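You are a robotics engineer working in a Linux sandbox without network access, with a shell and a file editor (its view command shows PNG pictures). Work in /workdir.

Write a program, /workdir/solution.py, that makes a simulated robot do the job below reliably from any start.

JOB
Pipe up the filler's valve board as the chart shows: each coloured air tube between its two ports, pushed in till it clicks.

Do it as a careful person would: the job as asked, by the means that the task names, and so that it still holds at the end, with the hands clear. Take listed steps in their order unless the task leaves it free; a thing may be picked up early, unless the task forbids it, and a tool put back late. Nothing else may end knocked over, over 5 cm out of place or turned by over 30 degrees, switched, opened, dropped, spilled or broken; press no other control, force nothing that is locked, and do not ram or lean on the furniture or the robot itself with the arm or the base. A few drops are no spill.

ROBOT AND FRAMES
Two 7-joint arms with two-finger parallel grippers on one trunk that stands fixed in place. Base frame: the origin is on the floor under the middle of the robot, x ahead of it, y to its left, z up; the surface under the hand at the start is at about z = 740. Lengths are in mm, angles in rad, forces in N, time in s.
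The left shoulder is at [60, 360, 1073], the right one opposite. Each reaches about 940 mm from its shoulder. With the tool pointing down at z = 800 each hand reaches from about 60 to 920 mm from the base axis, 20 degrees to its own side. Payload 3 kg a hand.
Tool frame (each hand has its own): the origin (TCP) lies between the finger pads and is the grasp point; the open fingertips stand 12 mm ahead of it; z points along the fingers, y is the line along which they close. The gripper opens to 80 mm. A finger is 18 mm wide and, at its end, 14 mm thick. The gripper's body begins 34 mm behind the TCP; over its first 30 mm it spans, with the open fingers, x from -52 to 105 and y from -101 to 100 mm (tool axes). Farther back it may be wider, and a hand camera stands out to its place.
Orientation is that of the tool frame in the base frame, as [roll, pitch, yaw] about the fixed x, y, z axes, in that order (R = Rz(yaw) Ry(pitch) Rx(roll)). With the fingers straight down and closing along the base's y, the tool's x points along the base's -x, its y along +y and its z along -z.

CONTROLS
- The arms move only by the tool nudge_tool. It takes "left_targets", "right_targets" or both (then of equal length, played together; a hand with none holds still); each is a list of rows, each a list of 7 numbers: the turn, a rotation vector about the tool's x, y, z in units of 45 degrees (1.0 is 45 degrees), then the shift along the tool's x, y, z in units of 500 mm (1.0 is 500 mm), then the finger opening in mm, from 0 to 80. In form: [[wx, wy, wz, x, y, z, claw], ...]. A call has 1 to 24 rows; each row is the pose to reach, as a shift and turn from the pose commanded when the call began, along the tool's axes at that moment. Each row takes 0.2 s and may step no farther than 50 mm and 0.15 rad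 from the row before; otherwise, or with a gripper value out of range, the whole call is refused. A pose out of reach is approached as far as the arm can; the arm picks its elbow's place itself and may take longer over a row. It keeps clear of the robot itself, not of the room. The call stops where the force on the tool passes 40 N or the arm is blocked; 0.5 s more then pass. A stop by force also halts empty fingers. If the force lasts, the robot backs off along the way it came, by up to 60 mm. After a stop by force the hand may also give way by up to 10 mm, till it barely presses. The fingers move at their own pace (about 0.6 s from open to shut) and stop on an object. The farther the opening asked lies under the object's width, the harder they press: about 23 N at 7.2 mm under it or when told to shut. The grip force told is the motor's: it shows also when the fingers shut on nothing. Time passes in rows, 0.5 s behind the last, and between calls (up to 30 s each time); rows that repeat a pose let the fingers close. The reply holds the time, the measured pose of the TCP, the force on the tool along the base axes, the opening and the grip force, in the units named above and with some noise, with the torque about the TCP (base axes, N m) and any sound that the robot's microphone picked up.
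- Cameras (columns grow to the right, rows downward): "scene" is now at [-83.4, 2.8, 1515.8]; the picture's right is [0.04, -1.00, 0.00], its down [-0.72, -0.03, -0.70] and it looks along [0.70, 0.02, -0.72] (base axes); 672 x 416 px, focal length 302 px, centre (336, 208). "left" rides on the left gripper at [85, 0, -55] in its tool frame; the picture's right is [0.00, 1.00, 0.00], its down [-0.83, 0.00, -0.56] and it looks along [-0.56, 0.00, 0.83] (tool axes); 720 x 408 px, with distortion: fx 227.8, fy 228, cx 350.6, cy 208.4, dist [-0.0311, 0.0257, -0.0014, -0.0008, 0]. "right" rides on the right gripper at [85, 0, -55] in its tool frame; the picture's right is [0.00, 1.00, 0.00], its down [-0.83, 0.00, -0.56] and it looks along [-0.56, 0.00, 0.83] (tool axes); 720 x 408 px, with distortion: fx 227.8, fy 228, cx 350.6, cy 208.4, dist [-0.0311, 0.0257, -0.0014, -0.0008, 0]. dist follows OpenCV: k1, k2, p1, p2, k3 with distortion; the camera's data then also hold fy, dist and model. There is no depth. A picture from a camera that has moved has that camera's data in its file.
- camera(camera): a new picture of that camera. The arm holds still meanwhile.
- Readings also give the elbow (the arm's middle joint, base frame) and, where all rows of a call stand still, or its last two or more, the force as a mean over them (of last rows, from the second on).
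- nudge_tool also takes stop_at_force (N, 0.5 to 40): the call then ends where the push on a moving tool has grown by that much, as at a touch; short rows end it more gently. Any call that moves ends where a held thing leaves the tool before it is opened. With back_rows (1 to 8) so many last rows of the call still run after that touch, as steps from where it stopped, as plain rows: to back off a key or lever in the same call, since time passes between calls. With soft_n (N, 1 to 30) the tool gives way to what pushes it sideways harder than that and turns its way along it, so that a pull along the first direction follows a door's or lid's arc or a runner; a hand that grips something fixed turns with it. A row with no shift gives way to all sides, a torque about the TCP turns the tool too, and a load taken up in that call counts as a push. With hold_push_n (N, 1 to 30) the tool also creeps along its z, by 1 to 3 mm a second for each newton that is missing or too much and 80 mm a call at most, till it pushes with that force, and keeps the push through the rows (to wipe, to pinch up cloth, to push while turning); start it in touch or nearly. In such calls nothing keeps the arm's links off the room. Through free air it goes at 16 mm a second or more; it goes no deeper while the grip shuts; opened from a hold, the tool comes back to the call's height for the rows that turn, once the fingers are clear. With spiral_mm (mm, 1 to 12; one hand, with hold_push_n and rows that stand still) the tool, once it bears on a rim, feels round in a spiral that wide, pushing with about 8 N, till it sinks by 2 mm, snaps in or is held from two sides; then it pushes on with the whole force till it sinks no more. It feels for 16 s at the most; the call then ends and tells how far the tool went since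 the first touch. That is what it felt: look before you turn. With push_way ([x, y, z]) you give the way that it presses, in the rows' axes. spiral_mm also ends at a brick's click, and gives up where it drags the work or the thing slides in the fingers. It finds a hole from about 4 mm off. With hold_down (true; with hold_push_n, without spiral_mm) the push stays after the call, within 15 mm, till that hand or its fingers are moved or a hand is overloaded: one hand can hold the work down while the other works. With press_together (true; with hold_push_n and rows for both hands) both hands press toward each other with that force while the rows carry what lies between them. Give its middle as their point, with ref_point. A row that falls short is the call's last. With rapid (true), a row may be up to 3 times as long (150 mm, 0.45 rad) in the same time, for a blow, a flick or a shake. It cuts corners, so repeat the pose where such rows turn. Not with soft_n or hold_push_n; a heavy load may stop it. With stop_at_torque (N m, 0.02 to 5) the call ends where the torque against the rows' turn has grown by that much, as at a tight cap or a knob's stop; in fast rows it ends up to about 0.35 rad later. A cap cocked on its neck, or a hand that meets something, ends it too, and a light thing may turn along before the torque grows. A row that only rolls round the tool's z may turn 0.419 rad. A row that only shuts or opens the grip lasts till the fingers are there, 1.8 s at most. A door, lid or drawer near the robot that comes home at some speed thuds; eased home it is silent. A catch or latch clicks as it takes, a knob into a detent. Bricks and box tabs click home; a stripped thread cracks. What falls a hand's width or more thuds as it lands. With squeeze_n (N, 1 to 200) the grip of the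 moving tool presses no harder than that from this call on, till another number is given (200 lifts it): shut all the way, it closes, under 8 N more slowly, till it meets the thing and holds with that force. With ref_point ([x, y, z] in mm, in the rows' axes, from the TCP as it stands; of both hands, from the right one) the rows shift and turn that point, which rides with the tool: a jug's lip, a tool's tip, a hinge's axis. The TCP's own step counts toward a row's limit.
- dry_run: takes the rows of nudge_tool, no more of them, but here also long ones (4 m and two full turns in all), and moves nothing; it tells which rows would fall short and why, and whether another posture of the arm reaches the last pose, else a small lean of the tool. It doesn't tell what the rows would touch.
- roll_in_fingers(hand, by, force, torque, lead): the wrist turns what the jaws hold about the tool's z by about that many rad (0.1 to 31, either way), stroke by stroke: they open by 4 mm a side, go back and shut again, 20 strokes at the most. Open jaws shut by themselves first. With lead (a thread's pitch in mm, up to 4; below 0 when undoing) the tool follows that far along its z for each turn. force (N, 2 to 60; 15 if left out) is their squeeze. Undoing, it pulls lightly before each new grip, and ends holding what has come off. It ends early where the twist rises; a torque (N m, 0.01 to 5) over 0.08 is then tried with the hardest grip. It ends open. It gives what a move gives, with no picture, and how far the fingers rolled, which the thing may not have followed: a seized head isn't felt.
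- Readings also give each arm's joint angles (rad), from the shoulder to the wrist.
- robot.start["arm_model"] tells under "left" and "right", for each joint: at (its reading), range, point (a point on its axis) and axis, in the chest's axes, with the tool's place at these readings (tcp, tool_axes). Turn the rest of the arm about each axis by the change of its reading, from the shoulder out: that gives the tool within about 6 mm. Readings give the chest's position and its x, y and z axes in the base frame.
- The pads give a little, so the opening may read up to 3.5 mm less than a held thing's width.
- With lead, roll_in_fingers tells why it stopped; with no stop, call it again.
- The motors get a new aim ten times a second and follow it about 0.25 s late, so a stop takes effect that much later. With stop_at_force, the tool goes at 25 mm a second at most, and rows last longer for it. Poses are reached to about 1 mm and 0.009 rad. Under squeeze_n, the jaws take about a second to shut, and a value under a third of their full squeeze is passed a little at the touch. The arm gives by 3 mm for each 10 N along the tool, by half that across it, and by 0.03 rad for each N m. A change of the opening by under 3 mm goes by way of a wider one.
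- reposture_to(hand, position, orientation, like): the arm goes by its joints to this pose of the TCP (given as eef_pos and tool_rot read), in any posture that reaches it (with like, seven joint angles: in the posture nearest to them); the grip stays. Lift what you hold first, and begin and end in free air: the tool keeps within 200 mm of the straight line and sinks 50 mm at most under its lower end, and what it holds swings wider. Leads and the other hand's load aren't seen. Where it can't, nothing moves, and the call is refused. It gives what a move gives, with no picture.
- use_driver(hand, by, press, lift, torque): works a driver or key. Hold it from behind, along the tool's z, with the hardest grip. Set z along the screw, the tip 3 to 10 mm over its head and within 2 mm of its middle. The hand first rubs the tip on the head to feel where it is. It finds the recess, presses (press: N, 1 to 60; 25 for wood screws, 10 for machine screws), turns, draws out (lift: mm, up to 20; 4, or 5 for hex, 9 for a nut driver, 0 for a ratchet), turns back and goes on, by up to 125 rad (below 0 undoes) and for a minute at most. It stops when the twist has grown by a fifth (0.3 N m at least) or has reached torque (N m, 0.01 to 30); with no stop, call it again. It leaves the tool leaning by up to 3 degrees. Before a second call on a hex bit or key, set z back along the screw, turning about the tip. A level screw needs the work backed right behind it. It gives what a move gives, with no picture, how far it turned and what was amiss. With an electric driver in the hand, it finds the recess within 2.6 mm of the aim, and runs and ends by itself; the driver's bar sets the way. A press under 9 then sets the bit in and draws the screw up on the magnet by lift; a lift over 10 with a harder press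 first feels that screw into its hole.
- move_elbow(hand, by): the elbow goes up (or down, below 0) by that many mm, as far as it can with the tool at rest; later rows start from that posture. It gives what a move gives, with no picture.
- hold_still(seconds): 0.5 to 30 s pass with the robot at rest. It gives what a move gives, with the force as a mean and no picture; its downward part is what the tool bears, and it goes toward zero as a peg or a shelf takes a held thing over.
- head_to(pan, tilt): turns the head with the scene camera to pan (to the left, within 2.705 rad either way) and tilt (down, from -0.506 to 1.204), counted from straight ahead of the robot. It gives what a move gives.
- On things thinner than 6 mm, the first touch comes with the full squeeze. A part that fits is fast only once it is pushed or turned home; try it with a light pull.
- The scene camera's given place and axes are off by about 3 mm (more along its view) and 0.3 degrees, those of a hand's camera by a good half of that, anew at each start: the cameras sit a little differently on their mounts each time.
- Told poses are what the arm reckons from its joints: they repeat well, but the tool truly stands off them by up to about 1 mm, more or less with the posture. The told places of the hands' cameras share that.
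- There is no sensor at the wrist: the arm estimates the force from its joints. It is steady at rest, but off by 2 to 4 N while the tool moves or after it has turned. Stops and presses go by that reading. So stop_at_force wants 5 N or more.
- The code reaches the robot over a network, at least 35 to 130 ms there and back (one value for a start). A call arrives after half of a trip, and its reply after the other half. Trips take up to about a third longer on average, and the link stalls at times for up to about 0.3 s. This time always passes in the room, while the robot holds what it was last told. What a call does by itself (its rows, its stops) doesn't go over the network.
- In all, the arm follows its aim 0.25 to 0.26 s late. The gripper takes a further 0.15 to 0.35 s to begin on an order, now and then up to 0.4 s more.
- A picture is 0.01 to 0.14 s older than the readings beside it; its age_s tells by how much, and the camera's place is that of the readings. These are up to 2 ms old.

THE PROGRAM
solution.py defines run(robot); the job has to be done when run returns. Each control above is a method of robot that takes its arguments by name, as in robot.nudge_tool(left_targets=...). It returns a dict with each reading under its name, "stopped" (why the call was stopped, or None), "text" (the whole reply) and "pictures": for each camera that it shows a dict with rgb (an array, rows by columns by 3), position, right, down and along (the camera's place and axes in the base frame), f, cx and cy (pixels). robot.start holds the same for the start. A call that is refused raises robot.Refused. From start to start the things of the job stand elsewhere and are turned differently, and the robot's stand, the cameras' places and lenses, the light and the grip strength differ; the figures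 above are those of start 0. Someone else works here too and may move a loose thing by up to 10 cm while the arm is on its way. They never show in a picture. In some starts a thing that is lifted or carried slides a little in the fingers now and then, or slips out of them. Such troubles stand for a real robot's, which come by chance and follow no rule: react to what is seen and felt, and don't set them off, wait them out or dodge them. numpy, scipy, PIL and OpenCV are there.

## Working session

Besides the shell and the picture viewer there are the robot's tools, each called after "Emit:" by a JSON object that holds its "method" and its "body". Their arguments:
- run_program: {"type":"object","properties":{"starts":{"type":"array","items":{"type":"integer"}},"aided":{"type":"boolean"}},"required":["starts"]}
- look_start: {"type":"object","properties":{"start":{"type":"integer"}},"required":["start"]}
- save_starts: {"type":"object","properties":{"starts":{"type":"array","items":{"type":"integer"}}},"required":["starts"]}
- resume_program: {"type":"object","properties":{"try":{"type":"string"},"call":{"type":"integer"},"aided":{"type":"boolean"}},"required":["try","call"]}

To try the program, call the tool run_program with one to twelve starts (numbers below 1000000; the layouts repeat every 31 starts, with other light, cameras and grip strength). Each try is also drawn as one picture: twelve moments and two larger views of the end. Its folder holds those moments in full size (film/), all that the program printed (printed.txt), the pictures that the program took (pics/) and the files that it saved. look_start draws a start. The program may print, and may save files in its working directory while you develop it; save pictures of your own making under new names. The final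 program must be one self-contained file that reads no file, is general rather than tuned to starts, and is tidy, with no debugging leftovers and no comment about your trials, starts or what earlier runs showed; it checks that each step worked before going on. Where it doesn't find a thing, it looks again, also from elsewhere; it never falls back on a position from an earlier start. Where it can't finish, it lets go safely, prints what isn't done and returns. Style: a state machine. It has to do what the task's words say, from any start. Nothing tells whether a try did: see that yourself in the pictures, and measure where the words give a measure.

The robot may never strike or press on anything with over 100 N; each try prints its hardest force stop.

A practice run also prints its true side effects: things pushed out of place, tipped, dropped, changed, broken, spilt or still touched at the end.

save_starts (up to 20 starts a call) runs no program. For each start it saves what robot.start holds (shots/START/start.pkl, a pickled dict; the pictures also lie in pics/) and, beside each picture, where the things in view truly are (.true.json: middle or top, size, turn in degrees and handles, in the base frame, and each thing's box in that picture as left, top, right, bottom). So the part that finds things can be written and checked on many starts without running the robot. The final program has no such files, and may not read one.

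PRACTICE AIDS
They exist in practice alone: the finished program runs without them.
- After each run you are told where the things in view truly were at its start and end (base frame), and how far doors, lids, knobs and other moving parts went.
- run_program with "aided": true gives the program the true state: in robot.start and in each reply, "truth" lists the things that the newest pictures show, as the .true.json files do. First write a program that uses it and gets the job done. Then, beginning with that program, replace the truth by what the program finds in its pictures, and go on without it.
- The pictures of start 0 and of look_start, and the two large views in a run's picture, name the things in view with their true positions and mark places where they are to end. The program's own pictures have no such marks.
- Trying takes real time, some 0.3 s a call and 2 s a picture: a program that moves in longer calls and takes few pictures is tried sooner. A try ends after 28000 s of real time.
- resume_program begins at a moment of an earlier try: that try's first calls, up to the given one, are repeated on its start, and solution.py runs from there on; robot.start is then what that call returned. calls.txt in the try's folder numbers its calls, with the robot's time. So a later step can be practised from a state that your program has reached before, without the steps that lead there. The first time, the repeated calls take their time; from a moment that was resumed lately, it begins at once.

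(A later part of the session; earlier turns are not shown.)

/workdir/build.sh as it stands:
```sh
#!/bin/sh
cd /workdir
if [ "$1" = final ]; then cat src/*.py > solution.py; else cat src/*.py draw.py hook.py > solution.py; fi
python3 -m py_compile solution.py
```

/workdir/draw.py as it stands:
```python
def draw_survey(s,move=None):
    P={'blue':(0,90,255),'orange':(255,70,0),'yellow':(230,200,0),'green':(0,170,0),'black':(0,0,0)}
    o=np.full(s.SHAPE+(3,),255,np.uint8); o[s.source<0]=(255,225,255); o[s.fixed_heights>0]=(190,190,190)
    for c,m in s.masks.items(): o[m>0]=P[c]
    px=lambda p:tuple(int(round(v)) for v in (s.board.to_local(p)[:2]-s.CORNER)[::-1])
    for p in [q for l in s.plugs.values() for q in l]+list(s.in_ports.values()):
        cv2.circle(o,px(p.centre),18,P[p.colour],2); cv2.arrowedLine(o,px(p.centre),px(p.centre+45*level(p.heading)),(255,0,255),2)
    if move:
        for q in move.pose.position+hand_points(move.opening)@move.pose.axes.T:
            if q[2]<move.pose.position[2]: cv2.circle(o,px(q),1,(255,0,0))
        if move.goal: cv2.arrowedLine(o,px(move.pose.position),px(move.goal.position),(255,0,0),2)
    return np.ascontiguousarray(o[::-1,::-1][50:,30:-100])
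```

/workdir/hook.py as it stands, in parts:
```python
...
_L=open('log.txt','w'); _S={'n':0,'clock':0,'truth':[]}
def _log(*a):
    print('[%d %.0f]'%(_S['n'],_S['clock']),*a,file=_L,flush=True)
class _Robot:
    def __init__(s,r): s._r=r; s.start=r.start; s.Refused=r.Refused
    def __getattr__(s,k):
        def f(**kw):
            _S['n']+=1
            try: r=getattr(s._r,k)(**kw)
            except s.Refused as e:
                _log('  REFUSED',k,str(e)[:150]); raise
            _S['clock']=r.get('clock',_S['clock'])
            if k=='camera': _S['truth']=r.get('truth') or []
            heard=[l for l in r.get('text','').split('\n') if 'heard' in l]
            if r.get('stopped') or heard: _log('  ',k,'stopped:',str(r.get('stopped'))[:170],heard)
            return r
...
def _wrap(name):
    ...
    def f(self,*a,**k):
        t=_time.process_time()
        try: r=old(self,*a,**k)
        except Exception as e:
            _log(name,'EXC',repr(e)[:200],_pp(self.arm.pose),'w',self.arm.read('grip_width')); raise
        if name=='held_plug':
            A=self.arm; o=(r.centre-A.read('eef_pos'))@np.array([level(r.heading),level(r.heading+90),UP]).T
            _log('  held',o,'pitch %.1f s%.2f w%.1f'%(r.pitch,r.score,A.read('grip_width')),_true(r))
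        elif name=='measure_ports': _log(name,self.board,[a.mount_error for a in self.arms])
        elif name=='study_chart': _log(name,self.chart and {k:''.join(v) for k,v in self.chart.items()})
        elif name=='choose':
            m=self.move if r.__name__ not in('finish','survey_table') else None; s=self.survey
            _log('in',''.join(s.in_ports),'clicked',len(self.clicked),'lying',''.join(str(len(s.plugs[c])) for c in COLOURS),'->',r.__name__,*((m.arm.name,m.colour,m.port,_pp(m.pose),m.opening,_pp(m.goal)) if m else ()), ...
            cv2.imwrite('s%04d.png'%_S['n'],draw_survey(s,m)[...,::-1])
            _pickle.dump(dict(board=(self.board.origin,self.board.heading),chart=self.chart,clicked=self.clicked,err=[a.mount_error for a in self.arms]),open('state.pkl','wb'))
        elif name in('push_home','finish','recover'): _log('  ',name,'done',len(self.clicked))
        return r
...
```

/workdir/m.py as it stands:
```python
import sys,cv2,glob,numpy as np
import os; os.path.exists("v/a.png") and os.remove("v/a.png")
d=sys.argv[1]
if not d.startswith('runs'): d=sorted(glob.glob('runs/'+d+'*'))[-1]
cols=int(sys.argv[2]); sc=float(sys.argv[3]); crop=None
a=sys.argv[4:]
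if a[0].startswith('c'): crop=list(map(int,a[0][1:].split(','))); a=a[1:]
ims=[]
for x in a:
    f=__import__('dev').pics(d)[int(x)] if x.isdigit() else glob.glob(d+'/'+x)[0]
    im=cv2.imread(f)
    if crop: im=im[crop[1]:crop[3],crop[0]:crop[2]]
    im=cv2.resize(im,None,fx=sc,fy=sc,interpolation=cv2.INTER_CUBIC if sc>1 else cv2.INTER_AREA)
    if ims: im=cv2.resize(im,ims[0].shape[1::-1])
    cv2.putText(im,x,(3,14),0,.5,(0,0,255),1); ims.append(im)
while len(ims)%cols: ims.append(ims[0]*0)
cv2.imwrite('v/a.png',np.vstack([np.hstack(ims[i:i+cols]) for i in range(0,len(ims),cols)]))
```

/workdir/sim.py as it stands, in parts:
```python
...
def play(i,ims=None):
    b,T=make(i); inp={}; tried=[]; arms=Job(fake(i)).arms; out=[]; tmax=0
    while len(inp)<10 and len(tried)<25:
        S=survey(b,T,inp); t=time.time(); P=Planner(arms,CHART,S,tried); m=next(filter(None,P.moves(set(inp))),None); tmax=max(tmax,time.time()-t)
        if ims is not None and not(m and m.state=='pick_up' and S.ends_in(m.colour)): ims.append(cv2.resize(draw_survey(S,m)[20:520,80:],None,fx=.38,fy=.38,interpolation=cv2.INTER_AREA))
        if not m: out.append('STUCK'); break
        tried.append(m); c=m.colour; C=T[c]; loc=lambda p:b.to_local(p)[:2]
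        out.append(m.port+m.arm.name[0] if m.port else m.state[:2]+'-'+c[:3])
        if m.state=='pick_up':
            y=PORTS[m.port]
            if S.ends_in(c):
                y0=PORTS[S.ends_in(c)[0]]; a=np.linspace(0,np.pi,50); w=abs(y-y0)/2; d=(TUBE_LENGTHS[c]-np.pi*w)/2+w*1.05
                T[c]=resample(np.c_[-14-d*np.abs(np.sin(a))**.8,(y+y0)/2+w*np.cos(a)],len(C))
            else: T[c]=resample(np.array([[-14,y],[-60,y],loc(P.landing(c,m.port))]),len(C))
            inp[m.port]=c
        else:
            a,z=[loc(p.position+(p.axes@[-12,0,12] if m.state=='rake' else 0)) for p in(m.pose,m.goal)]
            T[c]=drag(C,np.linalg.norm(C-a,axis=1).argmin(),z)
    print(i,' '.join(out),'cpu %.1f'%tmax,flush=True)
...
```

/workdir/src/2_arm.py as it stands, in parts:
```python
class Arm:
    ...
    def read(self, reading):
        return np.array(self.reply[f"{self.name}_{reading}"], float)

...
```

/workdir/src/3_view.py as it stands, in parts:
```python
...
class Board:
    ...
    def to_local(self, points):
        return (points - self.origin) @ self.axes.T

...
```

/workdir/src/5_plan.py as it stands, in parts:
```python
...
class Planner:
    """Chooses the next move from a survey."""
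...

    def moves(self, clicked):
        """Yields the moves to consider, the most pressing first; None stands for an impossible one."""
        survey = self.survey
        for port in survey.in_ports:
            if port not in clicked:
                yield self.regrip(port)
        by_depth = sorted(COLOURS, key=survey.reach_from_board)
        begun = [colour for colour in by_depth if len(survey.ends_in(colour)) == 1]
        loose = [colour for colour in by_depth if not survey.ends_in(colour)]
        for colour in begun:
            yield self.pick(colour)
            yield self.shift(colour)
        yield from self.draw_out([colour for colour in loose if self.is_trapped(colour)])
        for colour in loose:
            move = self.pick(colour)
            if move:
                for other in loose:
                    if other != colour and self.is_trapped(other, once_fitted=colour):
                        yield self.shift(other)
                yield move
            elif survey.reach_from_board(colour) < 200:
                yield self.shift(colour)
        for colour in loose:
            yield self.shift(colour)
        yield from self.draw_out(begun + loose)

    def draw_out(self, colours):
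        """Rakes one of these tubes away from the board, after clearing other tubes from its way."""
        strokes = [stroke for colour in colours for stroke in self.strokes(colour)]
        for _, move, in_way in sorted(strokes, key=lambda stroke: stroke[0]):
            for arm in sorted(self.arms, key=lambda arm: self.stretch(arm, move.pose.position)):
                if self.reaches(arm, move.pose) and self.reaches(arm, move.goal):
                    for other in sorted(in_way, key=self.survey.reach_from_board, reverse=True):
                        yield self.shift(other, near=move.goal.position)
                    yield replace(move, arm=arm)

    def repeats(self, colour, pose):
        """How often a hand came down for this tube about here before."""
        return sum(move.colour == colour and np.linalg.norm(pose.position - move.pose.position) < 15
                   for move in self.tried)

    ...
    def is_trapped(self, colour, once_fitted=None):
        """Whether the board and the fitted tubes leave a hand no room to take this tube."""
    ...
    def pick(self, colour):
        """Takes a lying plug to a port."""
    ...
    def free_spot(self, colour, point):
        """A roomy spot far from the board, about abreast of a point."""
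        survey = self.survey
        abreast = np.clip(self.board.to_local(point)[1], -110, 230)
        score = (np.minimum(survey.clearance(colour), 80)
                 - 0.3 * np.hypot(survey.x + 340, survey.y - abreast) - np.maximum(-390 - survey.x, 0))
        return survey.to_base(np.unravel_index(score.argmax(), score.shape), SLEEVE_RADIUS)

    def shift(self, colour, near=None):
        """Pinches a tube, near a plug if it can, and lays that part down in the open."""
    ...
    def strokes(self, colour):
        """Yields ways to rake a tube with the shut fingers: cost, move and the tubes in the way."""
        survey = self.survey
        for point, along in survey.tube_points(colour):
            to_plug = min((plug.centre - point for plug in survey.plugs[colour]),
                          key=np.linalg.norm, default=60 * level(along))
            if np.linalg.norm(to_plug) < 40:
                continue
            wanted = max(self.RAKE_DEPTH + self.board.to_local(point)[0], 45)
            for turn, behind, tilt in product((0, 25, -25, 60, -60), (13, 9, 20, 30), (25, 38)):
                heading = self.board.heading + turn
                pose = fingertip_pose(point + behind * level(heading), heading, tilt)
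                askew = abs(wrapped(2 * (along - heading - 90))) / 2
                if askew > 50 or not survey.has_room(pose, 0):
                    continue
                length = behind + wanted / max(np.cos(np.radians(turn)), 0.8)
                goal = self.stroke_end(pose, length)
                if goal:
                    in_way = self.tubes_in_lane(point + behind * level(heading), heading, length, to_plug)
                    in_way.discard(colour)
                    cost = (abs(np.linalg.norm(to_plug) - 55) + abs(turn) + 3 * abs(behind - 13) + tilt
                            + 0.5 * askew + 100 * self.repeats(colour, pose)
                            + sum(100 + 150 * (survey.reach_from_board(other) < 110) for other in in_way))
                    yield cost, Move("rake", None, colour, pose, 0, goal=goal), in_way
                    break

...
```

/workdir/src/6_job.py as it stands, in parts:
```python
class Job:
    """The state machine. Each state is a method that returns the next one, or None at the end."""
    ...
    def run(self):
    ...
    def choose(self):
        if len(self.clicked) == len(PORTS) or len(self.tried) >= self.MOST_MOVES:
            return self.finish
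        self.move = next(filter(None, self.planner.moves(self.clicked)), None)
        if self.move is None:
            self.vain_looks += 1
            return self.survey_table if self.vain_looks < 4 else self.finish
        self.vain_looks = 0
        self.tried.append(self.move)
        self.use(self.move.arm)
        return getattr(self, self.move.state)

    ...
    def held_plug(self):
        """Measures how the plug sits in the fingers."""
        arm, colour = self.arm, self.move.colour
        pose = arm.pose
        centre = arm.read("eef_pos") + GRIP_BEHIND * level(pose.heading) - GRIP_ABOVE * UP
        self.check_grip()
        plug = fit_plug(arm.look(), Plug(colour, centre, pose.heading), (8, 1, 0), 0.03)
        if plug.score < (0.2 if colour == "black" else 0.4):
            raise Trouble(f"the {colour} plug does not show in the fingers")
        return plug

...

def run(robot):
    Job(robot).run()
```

```bash
cd /workdir && python3 sim.py 30 24 16
```

```text
30 sh-yel sh-yel ra-bla 5r Cr Rl 1r 2r Bl sh-ora 3r Al STUCK cpu 0.5
24 sh-gre ra-yel sh-gre sh-yel sh-yel ra-bla 5r Cr Al 3r 1l Rl 4r Dr 2r Bl cpu 0.5
16 ra-gre sh-gre sh-yel sh-yel ra-bla 5r Cr Al 3r 1r Rl 4r Dr 2r Bl cpu 0.4
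```

View /workdir/v/a.png

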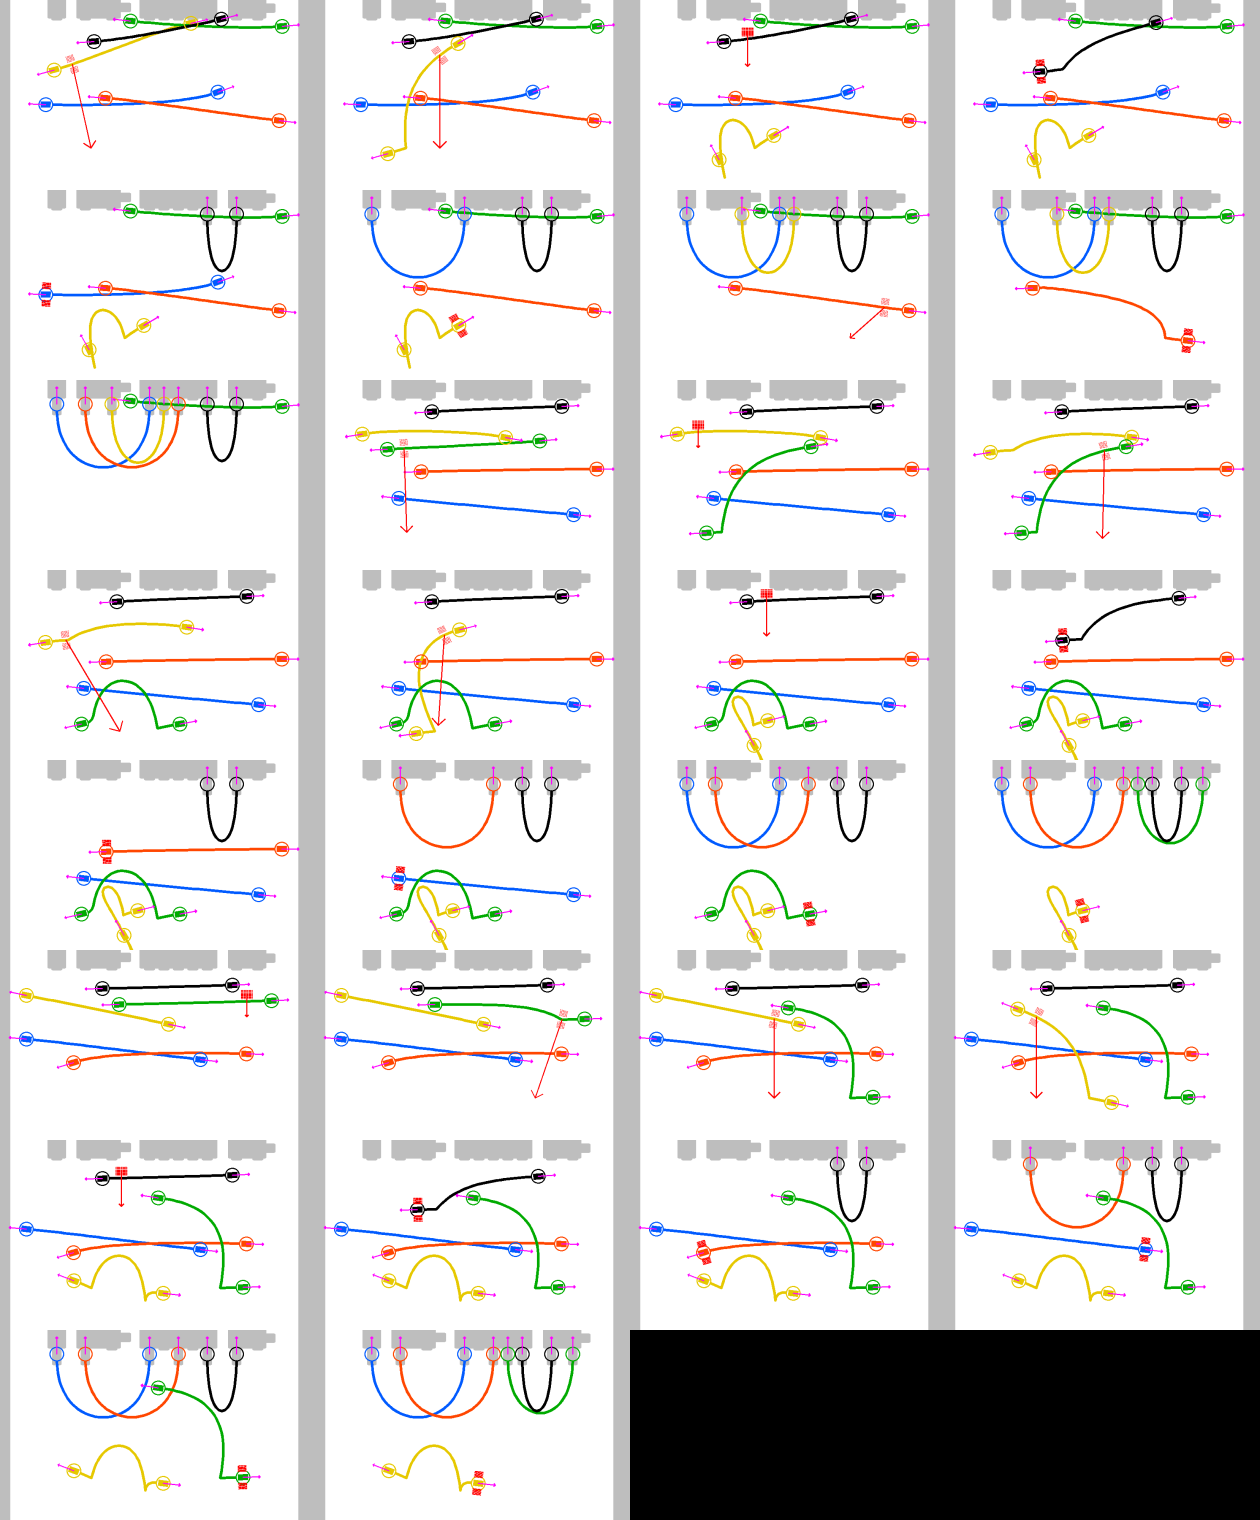

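```bash
cd /workdir && python3 - <<'E'
s=open('src/5_plan.py').read()
s=s.replace('''        """A roomy spot far from the board, about abreast of a point."""
        survey = self.survey
        abreast = np.clip(self.board.to_local(point)[1], -110, 230)
''','''        """A roomy spot far from the board to which this point of a tube can be swung."""
        survey = self.survey
        middle = survey.y[survey.masks[colour] > 0].mean()
        abreast = np.clip(0.8 * middle + 0.2 * self.board.to_local(point)[1], -110, 230)
''')
s=s.replace('''                        yield self.shift(other, near=move.goal.position)
''','''                        if not any((done.state, done.colour) == ("shift", other) for done in self.tried):
                            yield self.shift(other, near=move.goal.position)
''')
s=s.replace("(13, 9, 20, 30)","(13, 9, 6, 20, 30)")
s=s.replace("def moves(self, clicked):","def moves(self, clicked, patient):")
s=s.replace('''        yield from self.draw_out([colour for colour in loose if self.is_trapped(colour)])
''','''        trapped = [colour for colour in loose if self.is_trapped(colour)]
        yield from self.draw_out(trapped)
        if trapped and patient:
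            return
''')
s=s.replace('''                for other in loose:
                    if other != colour and self.is_trapped(other, once_fitted=colour):
                        yield self.shift(other)
                yield move
''','''                covered = [other for other in loose if other not in (colour, *trapped)
                           and self.is_trapped(other, once_fitted=colour)]
                yield from map(self.shift, covered) if covered else [move]
''')
s=s.replace('''        for colour in loose:
            yield self.shift(colour)
        yield from self.draw_out(begun + loose)
''','''        for colour in sorted(loose, key=self.shifts):
            yield self.shift(colour) if self.shifts(colour) < 2 else self.pick(colour)
        yield from self.draw_out([colour for colour in begun + loose if not self.pick(colour)])
        for colour in loose:
            yield self.pick(colour) or self.shift(colour)
''')
s=s.replace('''if not any((done.state, done.colour) == ("shift", other) for done in self.tried):''','if not self.shifts(other):')
s=s.replace('''    def repeats(self''','''    def shifts(self, colour):
        """How often this tube was shifted before."""
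        return sum(move.colour == colour and move.state == "shift" for move in self.tried)

    def repeats(self''')
open('src/5_plan.py','w').write(s)
s=open('src/6_job.py').read()
s=s.replace("self.planner.moves(self.clicked))","self.planner.moves(self.clicked, self.vain_looks < 2))")
open('src/6_job.py','w').write(s)
s=open('sim.py').read().replace("P.moves(set(inp))","P.moves(set(inp),False)")
open('sim.py','w').write(s)
s=open('hook.py').read().replace("'pitch %.1f s%.2f w%.1f'%(r.pitch,r.score","'s%.2f w%.1f'%(r.score").replace("def run(robot):","Job.MOST_TROUBLES=3; Job.MOST_MOVES=24\ndef run(robot):")
s=s.replace("str(r.get('stopped'))[:170],heard)","str(r.get('stopped')).split(';')[0][11:95],heard,[(np.array(r[h+'_eef_pos']),np.array(r[h+'_contact_force'])) for h in('left','right') if h+'_targets' in kw])")
s=s.replace("def _log(*a):\n    print(","def _log(*a):\n    a=[str(x).replace('array','') for x in a]\n    print(")
open('hook.py','w').write(s)
E
python3 sim.py; ./build.sh
```

```text
0 sh-yel ra-bla sh-ora ra-gre 5l sh-bla Cr sh-gre 1l Rl 2l Bl 3r Al sh-gre 4r Dr cpu 0.4
1 sh-ora sh-gre ra-bla 5l Cr 2r Bl 1r Rl 3r Al 4r Dr cpu 0.4
2 sh-yel sh-bla 4r Dr Al 3r 1r Rl Bl 2r 5r Cr cpu 0.3
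3 sh-blu sh-yel ra-bla sh-bla ra-gre sh-gre Al 3r 1r Rl 2r Bl 5r Cr sh-gre ra-gre 4l Dr cpu 0.4
4 ra-gre sh-ora sh-yel ra-bla 4r Dr 5r Cr 1r Rl 2r Bl Al 3r cpu 0.4
5 sh-gre ra-yel sh-ora ra-bla sh-yel 5l Cr 1l Rl 2r Bl 4r Dr Al 3r cpu 0.5
6 ra-bla sh-bla 4r Dr sh-yel Al 3r 1l Rl 5r Cr 2r Bl cpu 0.3
7 sh-bla Al 3r 4r Dr 2r Bl 1l Rl 5r Cr cpu 0.3
8 sh-ora sh-gre ra-bla 5l Cr 2l Bl 1l Rl 4r Dr 3r Al cpu 0.3
9 ra-bla sh-bla ra-gre sh-gre Bl 2r 3r Al 1l Rl 5r Cr 4r Dr cpu 0.4
10 sh-gre ra-bla sh-bla ra-yel Bl 2r 3r Al 1l Rl 4r Dr 5r Cr cpu 0.5
11 sh-gre ra-bla 5r Cr Bl 2r Al 3r 1l Rl 4r Dr cpu 0.3
12 sh-yel ra-bla 5l Cr 4l Dr 3l Al 1r Rl 2l Bl cpu 0.3
13 5r Cr 2r Bl Al 3r 1r Rl 4r Dr cpu 0.2
14 sh-yel sh-gre ra-bla 5l Cr 3l Al 1l Rl 2l Bl 4r Dr cpu 0.4
15 sh-blu ra-yel sh-gre sh-yel ra-bla 5r Cr Al 3r 1r Rl 4r Dr Bl 2r cpu 0.4
16 ra-gre sh-gre sh-yel ra-bla 5r Cr Al 3r 1r Rl 4r Dr 2r Bl cpu 0.3
17 sh-yel ra-bla 5l Cr 4r Dr 3l Al 1l Rl 2l Bl cpu 0.3
18 ra-bla sh-yel sh-bla ra-gre 4l Dr Al 3r 1r Rl Bl 2r 5r Cr cpu 0.4
19 sh-ora ra-gre sh-gre Bl 2r 5r Cr 1l Rl 4r Dr 3r Al cpu 0.4
20 sh-gre ra-bla 5r Cr Bl 2r Al 3r 1l Rl 4r Dr cpu 0.3
21 ra-gre sh-bla ra-yel sh-gre sh-yel 1r Rl Bl 2r 4r Dr 5r Cr sh-ora 3r Al cpu 0.4
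22 sh-ora sh-gre ra-bla 5r Cr Bl 2r Rl 1r Al 3r sh-gre ra-gre 4r Dr cpu 0.4
23 sh-bla 4r Dr sh-yel 1l Rl Al 3r 5r Cr sh-yel 2r Bl cpu 0.2
24 sh-gre ra-yel ra-bla 5r Cr Bl 2r Al 3r 1l Rl 4r Dr cpu 0.4
25 sh-ora ra-gre sh-yel ra-bla 5l Cr sh-gre 1l Rl 3r Al Bl 2r sh-gre 4r Dr cpu 0.5
26 sh-ora ra-gre sh-gre ra-bla 5r Cr 1l Rl 4r Dr sh-ora 2r Bl 3r Al cpu 0.5
27 4l Dr sh-bla 2l Bl 1l Rl 3r Al 5r Cr cpu 0.2
28 sh-yel sh-gre ra-bla sh-bla Al 3r 1l Rl 2r Bl 4r Dr 5r Cr cpu 0.3
29 sh-ora sh-yel ra-gre 5r Cr 4l Dr 1l Rl Al 3r Bl 2r cpu 0.4
30 sh-yel ra-bla 5r Cr Rl 1r Bl 2r sh-ora 3r Al STUCK cpu 0.5
```

Emit:
{"method": "run_program", "body": {"starts": [11,13], "aided": true}}

```text
start 11: the program ran to its end; ended at 720 s after 447 calls; force stops 0; side effects: none; picture: runs/008_start11/film.png
truly, at the start (base frame, mm): blue air tube middle [514.0, 76.0, 743.0]; blue plug middle [562.0, 302.0, 747.0], turned 168.0 degrees; blue plug middle [469.0, -150.0, 747.0], turned -11.0 degrees; orange air tube middle [543.0, -69.0, 743.0]; orange plug middle [568.0, 161.0, 747.0], turned -6.0 degrees; orange plug middle [517.0, -298.0, 747.0], turned 173.0 degrees; yellow air tube middle [611.0, 108.0, 744.0]; yellow plug middle [616.0, 298.0, 747.0], turned -1.0 degrees; yellow plug middle [605.0, -83.0, 747.0], turned 178.0 degrees; green air tube middle [615.0, -108.0, 744.0]; green plug middle [642.0, 91.0, 747.0], turned 172.0 degrees; green plug middle [590.0, -307.0, 747.0], turned -7.0 degrees; black air tube middle [728.0, -51.0, 744.0]; black plug middle [722.0, 119.0, 747.0], turned -178.0 degrees; black plug middle [735.0, -222.0, 747.0], turned 3.0 degrees; check valve middle [547.0, -390.0, 763.0], turned 90.0 degrees
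truly, at the end (base frame, mm): blue air tube middle [637.0, 153.0, 759.0]; blue plug middle [744.0, 31.0, 778.0], turned -154.0 degrees; blue plug middle [743.0, 275.0, 778.0], turned 86.0 degrees; orange air tube middle [638.0, 75.0, 759.0]; orange plug middle [743.0, 200.0, 778.0], turned -94.0 degrees; orange plug middle [743.0, -45.0, 778.0], turned -91.0 degrees; yellow air tube middle [647.0, 63.0, 759.0]; yellow plug middle [743.0, 130.0, 778.0], turned -95.0 degrees; yellow plug middle [744.0, -7.0, 778.0], turned -123.0 degrees; green air tube middle [645.0, -166.0, 760.0]; green plug middle [743.0, -253.0, 779.0], turned 108.0 degrees; green plug middle [744.0, -83.0, 778.0], turned -107.0 degrees; black air tube middle [653.0, -156.0, 765.0]; black plug middle [743.0, -197.0, 779.0], turned 148.0 degrees; black plug middle [744.0, -120.0, 778.0], turned -74.0 degrees; check valve middle [547.0, -450.0, 763.0], turned 90.0 degrees
All ten plugs clicked home.

start 13: the program ran to its end; ended at 702 s after 444 calls; force stops 0; side effects: none; picture: runs/008_start13/film.png
truly, at the start (base frame, mm): blue air tube middle [497.0, 11.0, 743.0]; blue plug middle [507.0, 242.0, 747.0], turned 177.0 degrees; blue plug middle [488.0, -219.0, 747.0], turned 1.0 degrees; orange air tube middle [542.0, -129.0, 743.0]; orange plug middle [556.0, 101.0, 747.0], turned -3.0 degrees; orange plug middle [526.0, -359.0, 747.0], turned 176.0 degrees; yellow air tube middle [642.0, 89.0, 746.0]; yellow plug middle [696.0, 271.0, 747.0], turned 161.0 degrees; yellow plug middle [610.0, -99.0, 747.0], turned -8.0 degrees; green air tube middle [584.0, -190.0, 746.0]; green plug middle [406.0, -223.0, 748.0], turned 48.0 degrees; green plug middle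 [730.0, -290.0, 748.0], turned 30.0 degrees; black air tube middle [677.0, 21.0, 744.0]; black plug middle [626.0, 184.0, 747.0], turned -165.0 degrees; black plug middle [722.0, -143.0, 747.0], turned 12.0 degrees; check valve middle [547.0, -440.0, 763.0], turned 90.0 degrees
truly, at the end (base frame, mm): blue air tube middle [637.0, 102.0, 760.0]; blue plug middle [743.0, 225.0, 778.0], turned -94.0 degrees; blue plug middle [743.0, -19.0, 779.0], turned -65.0 degrees; orange air tube middle [637.0, 28.0, 758.0]; orange plug middle [743.0, 150.0, 778.0], turned -80.0 degrees; orange plug middle [743.0, -95.0, 778.0], turned -87.0 degrees; yellow air tube middle [648.0, 19.0, 759.0]; yellow plug middle [743.0, 81.0, 778.0], turned 113.0 degrees; yellow plug middle [743.0, -57.0, 778.0], turned -91.0 degrees; green air tube middle [645.0, -217.0, 759.0]; green plug middle [743.0, -133.0, 779.0], turned 106.0 degrees; green plug middle [743.0, -303.0, 778.0], turned -83.0 degrees; black air tube middle [654.0, -207.0, 761.0]; black plug middle [743.0, -171.0, 778.0], turned 90.0 degrees; black plug middle [743.0, -247.0, 778.0], turned 84.0 degrees; check valve middle [547.0, -440.0, 763.0], turned 90.0 degrees
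All ten plugs clicked home.
```

```bash
cd /workdir; for s in 11 13; do cut -c1-200 runs/008_start$s/log.txt; done
```

```text
[28 39] measure_ports Board(origin=([759.8, -44.4, 739.8]), heading=np.float64(-0.19331077342583514)) [([-0.2,  0.3,  2.1, -0.1,  0.1, -0.1]), ([-1. ,  0.7, -0.3,  0.2,  0. , -0.1])]
[33 49] study_chart {'blue': 'R1', 'orange': 'A3', 'yellow': 'B2', 'green': '4D', 'black': '5C'}
[43 64] in  clicked 0 lying 22222 -> shift right green None [ 595. -244.  754.] h-93 t0 18 [ 388. -122.  754.] h-93 t0 cpu 0.3
[69 106] in  clicked 0 lying 22222 -> rake right black None [ 747. -157.  756.] h-0 t25 0 [ 635. -157.  756.] h-0 t15 cpu 0.2
[89 145] in  clicked 0 lying 22222 -> pick_up right black 5 [ 622. -223.  756.] h-96 t20 32  cpu 0.2
[105 168]   held [ 1.8  0.3 -8.3] s0.24 w13.7 err [ 0.4  0.2 -0.4] tilt 90
[108 175]    nudge_tool stopped: row 3 (right hand): it sank and bears again, or is held from two sides ['heard: snap'] [(([ 744.6, -120.4,  786.4]), ([-2.4,  0.7, -0.3]))]
[112 180]    push_home done 1
[123 200] in 5 clicked 1 lying 22221 -> pick_up right black C [ 445. -259.  756.] h-137 t20 32  cpu 0.0
[137 218]   held [ 1.9  0.4 -8.3] s0.31 w13.7 err [-0.4 -0.  -0.8] tilt 87
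[140 225]    nudge_tool stopped: row 3 (right hand): it sank and bears again, or is held from two sides ['heard: snap'] [(([ 743.5, -196.8,  786.2]), ([-2.6,  0.5, -2.3]))]
[144 230]    push_home done 2
[155 250] in 5C clicked 2 lying 22220 -> pick_up right yellow 2 [598. -73. 756.] h-93 t20 32  cpu 0.2
[171 271]   held [ 2.6  0.5 -8.3] s0.71 w13.7 err [-1.  -0.1  0.4] tilt 93
[174 278]    nudge_tool stopped: row 3 (right hand): it sank and bears again, or is held from two sides ['heard: snap'] [(([742.3,  -6.6, 786.2]), ([-3.2, -0.2, -2.6]))]
[178 283]    push_home done 3
[189 302] in 25C clicked 3 lying 22120 -> pick_up left yellow B [520. 236. 756.] h93 t20 24  cpu 0.0
[203 321]   held [ 2.8  0.8 -8.3] s0.72 w14.0 err [0.4 0.8 0.2] tilt 90
[206 328]    nudge_tool stopped: row 3 (left hand): it sank and bears again, or is held from two sides ['heard: snap'] [(([743.4, 130.4, 786.8]), ([-2.3,  2.1, -2.7]))]
[210 333]    push_home done 4
[221 352] in B25C clicked 4 lying 22020 -> pick_up left blue 1 [567. 300. 756.] h76 t20 32  cpu 0.2
[238 378]   held [ 4.6  0.5 -8.3] s0.63 w13.7 err [2.1 0.6 0.1] tilt 90
[241 384]    nudge_tool stopped: row 3 (left hand): it sank and bears again, or is held from two sides ['heard: snap'] [(([743.1,  31.7, 786.6]), ([ 0.1,  0.5, -2.9]))]
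[245 390]    push_home done 5
[256 409] in 1B25C clicked 5 lying 12020 -> pick_up left blue R [527. 343. 756.] h81 t20 32  cpu 0.0
[268 426]   held [ 4.4  0.9 -8.3] s0.62 w14.0 err [1.6 0.5 0.1] tilt 91
[271 434]    nudge_tool stopped: row 3 (left hand): it sank and bears again, or is held from two sides ['heard: snap'] [(([743.6, 275.8, 787.1]), ([ 1.4, -0.2,  0.1]))]
[275 439]    push_home done 6
[287 459] in R1B25C clicked 6 lying 02010 -> pick_up right green 4 [ 334. -150.  756.] h-118 t20 32  cpu 0.1
[303 484]   held [ 4.2  0.4 -8.3] s0.59 w13.6 err [0.9 0.3 0.3] tilt 93
[306 491]    nudge_tool stopped: row 3 (right hand): it sank and bears again, or is held from two sides ['heard: snap'] [(([742.9, -82.7, 786.8]), ([-2.8,  1. , -2.7]))]
[310 496]    push_home done 7
[321 515] in R1B245C clicked 7 lying 02010 -> pick_up right green D [ 371. -203.  756.] h-154 t20 32  cpu 0.0
[335 534]   held [ 2.8  0.1 -8.3] s0.58 w14.0 err [0.2 0.6 0. ] tilt 90
[338 541]    nudge_tool stopped: row 3 (right hand): it sank and bears again, or is held from two sides ['heard: snap'] [(([ 742.9, -252.8,  786.9]), ([-4.1, -0.1, -2.1]))]
[342 546]    push_home done 8
[353 566] in R1B24D5C clicked 8 lying 02000 -> shift right orange None [ 522. -244.  754.] h-94 t0 18 [ 420. -106.  754.] h-94 t0 cpu 0.2
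[379 607] in R1B24D5C clicked 8 lying 02000 -> pick_up right orange 3 [ 413. -158.  756.] h-102 t20 32  cpu 0.1
[396 630]   held [ 2.6  0.1 -8.3] s0.76 w13.9 err [-0.3 -0.1 -0.2] tilt 94
[399 643]    nudge_tool stopped: row 3 (right hand): it sank and bears again, or is held from two sides ['heard: snap'] [(([743. , -45.1, 786.2]), ([ 0.1, -1. ,  0.4]))]
[403 648]    push_home done 9
[414 668] in R13B24D5C clicked 9 lying 01000 -> pick_up left orange A [438. 197. 756.] h95 t20 32  cpu 0.0
[428 687]   held [ 3.9  0.5 -8.3] s0.77 w14.0 err [1.  0.3 0.8] tilt 90
[431 693]    nudge_tool stopped: row 3 (left hand): it sank and bears again, or is held from two sides ['heard: snap'] [(([743. , 200.6, 786.8]), ([-1.9,  2.5, -3. ]))]
[435 698]    push_home done 10
[445 714] in R1A3B24D5C clicked 10 lying 00000 -> finish cpu 0.0
[447 720]    finish done 10
[28 38] measure_ports Board(origin=([761.7, -95.2, 739.1]), heading=np.float64(0.2380790582836423)) [([-0.6, -0.8,  1. , -0.1,  0. , -0. ]), ([ 0.6,  0.8, -1. ,  0.1, -0. , -0. ])]
[33 47] study_chart {'blue': 'R1', 'orange': 'A3', 'yellow': 'B2', 'green': '4D', 'black': '5C'}
[44 64] in  clicked 0 lying 22222 -> pick_up right black 5 [627. 182. 755.] h-252 t20 32  cpu 0.2
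[63 96]   held [ 3.2  0.4 -8.3] s0.31 w14.0 err [ 0.1  0.4 -1.1] tilt 92
[66 102]    nudge_tool stopped: row 3 (right hand): it sank and bears again, or is held from two sides ['heard: snap'] [(([ 743. , -171.1,  785.8]), ([-1.4, -4.4, -3.5]))]
[70 108]    push_home done 1
[82 128] in 5 clicked 1 lying 22221 -> pick_up right black C [ 460. -327.  755.] h-127 t20 32  cpu 0.0
[96 147]   held [ 2.8  0.4 -8.3] s0.29 w14.0 err [-1.1  0.9 -0.6] tilt 90
[99 153]    nudge_tool stopped: row 3 (right hand): it sank and bears again, or is held from two sides ['heard: snap'] [(([ 742.6, -247.1,  785.5]), ([-0.8, -3. ,  0.2]))]
[103 159]    push_home done 2
[115 179] in 5C clicked 2 lying 22220 -> rake left yellow None [739. 164. 756.] h0 t25 0 [636. 164. 756.] h0 t15 cpu 0.2
[135 218] in 5C clicked 2 lying 22220 -> pick_up left yellow B [623. 216. 755.] h96 t20 32  cpu 0.2
[151 239]   held [ 3.8  1.2 -8.3] s0.68 w13.8 err [-0.2  1.1 -1.2] tilt 90
[154 246]    nudge_tool stopped: row 3 (left hand): it sank and bears again, or is held from two sides ['heard: snap'] [(([741.7,  79.9, 785.5]), ([-1.5,  0.4, -2.1]))]
[158 251]    push_home done 3
[169 270] in B5C clicked 3 lying 22120 -> pick_up right yellow 2 [370.  62. 755.] h-178 t20 32  cpu 0.0
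[183 292]   held [ 3.2  0.6 -8.3] s0.67 w13.7 err [-2.3  0.7 -0.6] tilt 91
[186 298]    nudge_tool stopped: row 3 (right hand): it sank and bears again, or is held from two sides ['heard: snap'] [(([740.5, -56.4, 785.9]), ([-3.1, -2.4, -3.7]))]
[190 303]    push_home done 4
[203 324] in B25C clicked 4 lying 22020 -> pick_up left orange A [559.  96. 755.] h87 t20 32  cpu 0.1
[220 347]   held [ 3.5  1.  -8.3] s0.75 w13.8 err [-0.7  1.3 -2. ] tilt 93
[223 353]    nudge_tool stopped: row 3 (left hand): it sank and bears again, or is held from two sides ['heard: snap'] [(([741.9, 150. , 784.5]), ([-2.1,  0.5, -1.4]))]
[227 358]    push_home done 5
[238 378] in AB25C clicked 5 lying 21020 -> pick_up right orange 3 [339. -36. 755.] h-146 t20 32  cpu 0.0
[253 398]   held [ 2.8  1.4 -8.3] s0.79 w13.8 err [-1.7  1.2 -2.2] tilt 90
[256 404]    nudge_tool stopped: row 3 (right hand): it sank and bears again, or is held from two sides ['heard: snap'] [(([740.6, -95.1, 785.3]), ([-3.5, -3.5, -1.8]))]
[260 410]    push_home done 6
[272 430] in A3B25C clicked 6 lying 20020 -> pick_up right blue 1 [ 489. -218.  755.] h-93 t20 32  cpu 0.2
[290 454]   held [ 5.1  0.7 -8.3] s0.63 w13.8 err [-0.1  1.2 -0.6] tilt 91
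[293 461]    nudge_tool stopped: row 3 (right hand): it sank and bears again, or is held from two sides ['heard: snap'] [(([741.2, -19.2, 786.4]), ([-1.8, -0.3, -0.3]))]
[297 466]    push_home done 7
[310 487] in 1A3B25C clicked 7 lying 10020 -> pick_up left blue R [295.  39. 755.] h170 t20 32  cpu 0.0
[326 509]   held [ 4.6  1.  -8.3] s0.62 w14.0 err [ 0.5  1.4 -0.8] tilt 91
[329 515]    nudge_tool stopped: row 3 (left hand): it sank and bears again, or is held from two sides ['heard: snap'] [(([741.7, 225.3, 785.5]), ([-5.6, -0.6, -1.5]))]
[333 521]    push_home done 8
[345 541] in R1A3B25C clicked 8 lying 00020 -> pick_up right green 4 [505. 125. 755.] h-242 t20 32  cpu 0.1
[363 572]   held [ 4.2  1.3 -8.3] s0.64 w14.0 err [-0.4  1.4 -1.4] tilt 89
[366 578]    nudge_tool stopped: row 3 (right hand): it sank and bears again, or is held from two sides ['heard: snap'] [(([ 741.8, -133.2,  785.4]), ([-1.5, -4.6, -2.9]))]
[370 583]    push_home done 9
[382 604] in R1A3B245C clicked 9 lying 00010 -> shift right green None [ 508. -308.  754.] h-123 t0 18 [ 503. -200.  754.] h-123 t0 cpu 0.1
[409 647] in R1A3B245C clicked 9 lying 00010 -> pick_up right green D [ 400. -283.  755.] h-132 t20 32  cpu 0.0
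[423 666]   held [ 3.5  1.1 -8.3] s0.62 w14.0 err [-1.3  1.2 -1.3] tilt 90
[426 672]    nudge_tool stopped: row 3 (right hand): it sank and bears again, or is held from two sides ['heard: snap'] [(([ 741.3, -303. ,  785.3]), ([-1.8, -2.1, -0.1]))]
[430 677]    push_home done 10
[442 695] in R1A3B24D5C clicked 10 lying 00000 -> finish cpu 0.0
[444 702]    finish done 10
```

View /workdir/runs/008_start11/film.png

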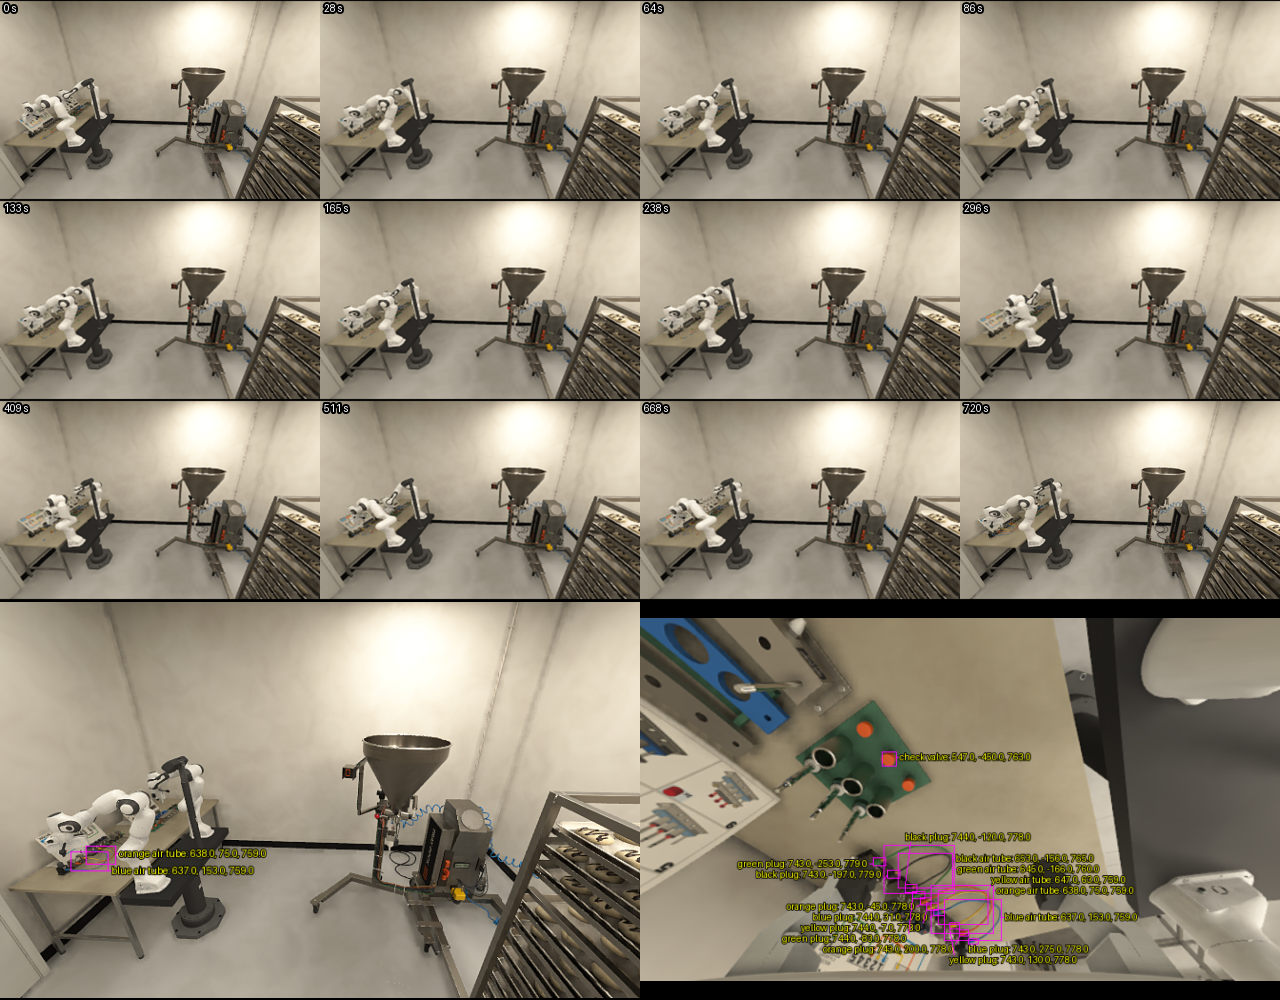

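```bash
cd /workdir; mkdir -p keep; cp -r src keep/v1
python3 m.py 008_start13 4 0.36 s0044.png s0082.png s0115.png s0135.png s0169.png s0203.png s0238.png s0272.png s0310.png s0345.png s0382.png s0442.png
```

```text
(no output)
```

View /workdir/v/a.png

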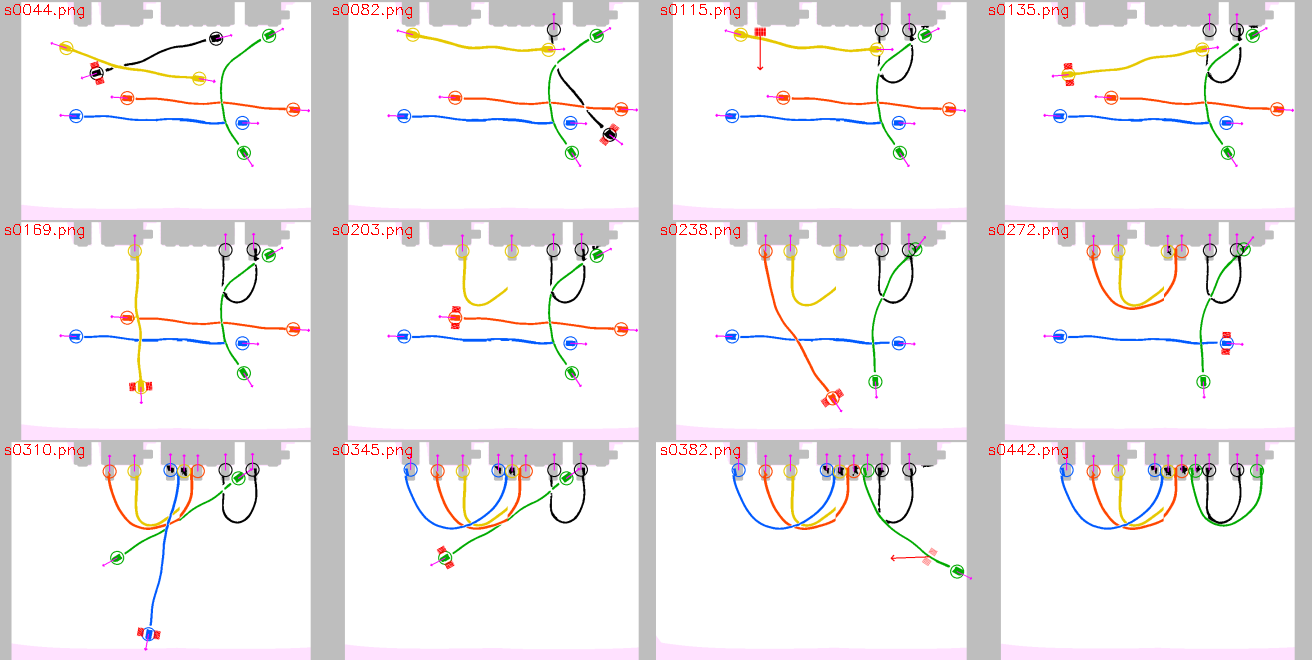

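```bash
cd /workdir; sed -i 's/(0.2 if colour == "black" else 0.4)/(0.12 if colour == "black" else 0.35)/' src/6_job.py
python3 - <<'E'
s=open('/workdir/hook.py').read()
s=s.replace("if r.get('stopped') or heard: _log(","if 'sank and bears' in str(r.get('stopped')) and heard==['heard: snap']: _log('   snap')\n            elif r.get('stopped') or heard: _log(")
s=s.replace("elif name in('push_home','finish','recover')","elif name in('finish','recover')")
s=s.replace("Job.MOST_TROUBLES=3; Job.MOST_MOVES=24","""_ol=Planner.landing
def _nl(self,*a,**k):
    r=_ol(self,*a,**k); _S['spot']=r; return r
Planner.landing=_nl
Job.MOST_TROUBLES=4; Job.MOST_MOVES=24""")
s=s.replace("        elif name=='choose':","        elif name=='lay_out': _log('   spot',_S['spot'].round())\n        elif name=='choose':")
open('/workdir/hook.py','w').write(s)
E
./build.sh
```

```text
(no output)
```

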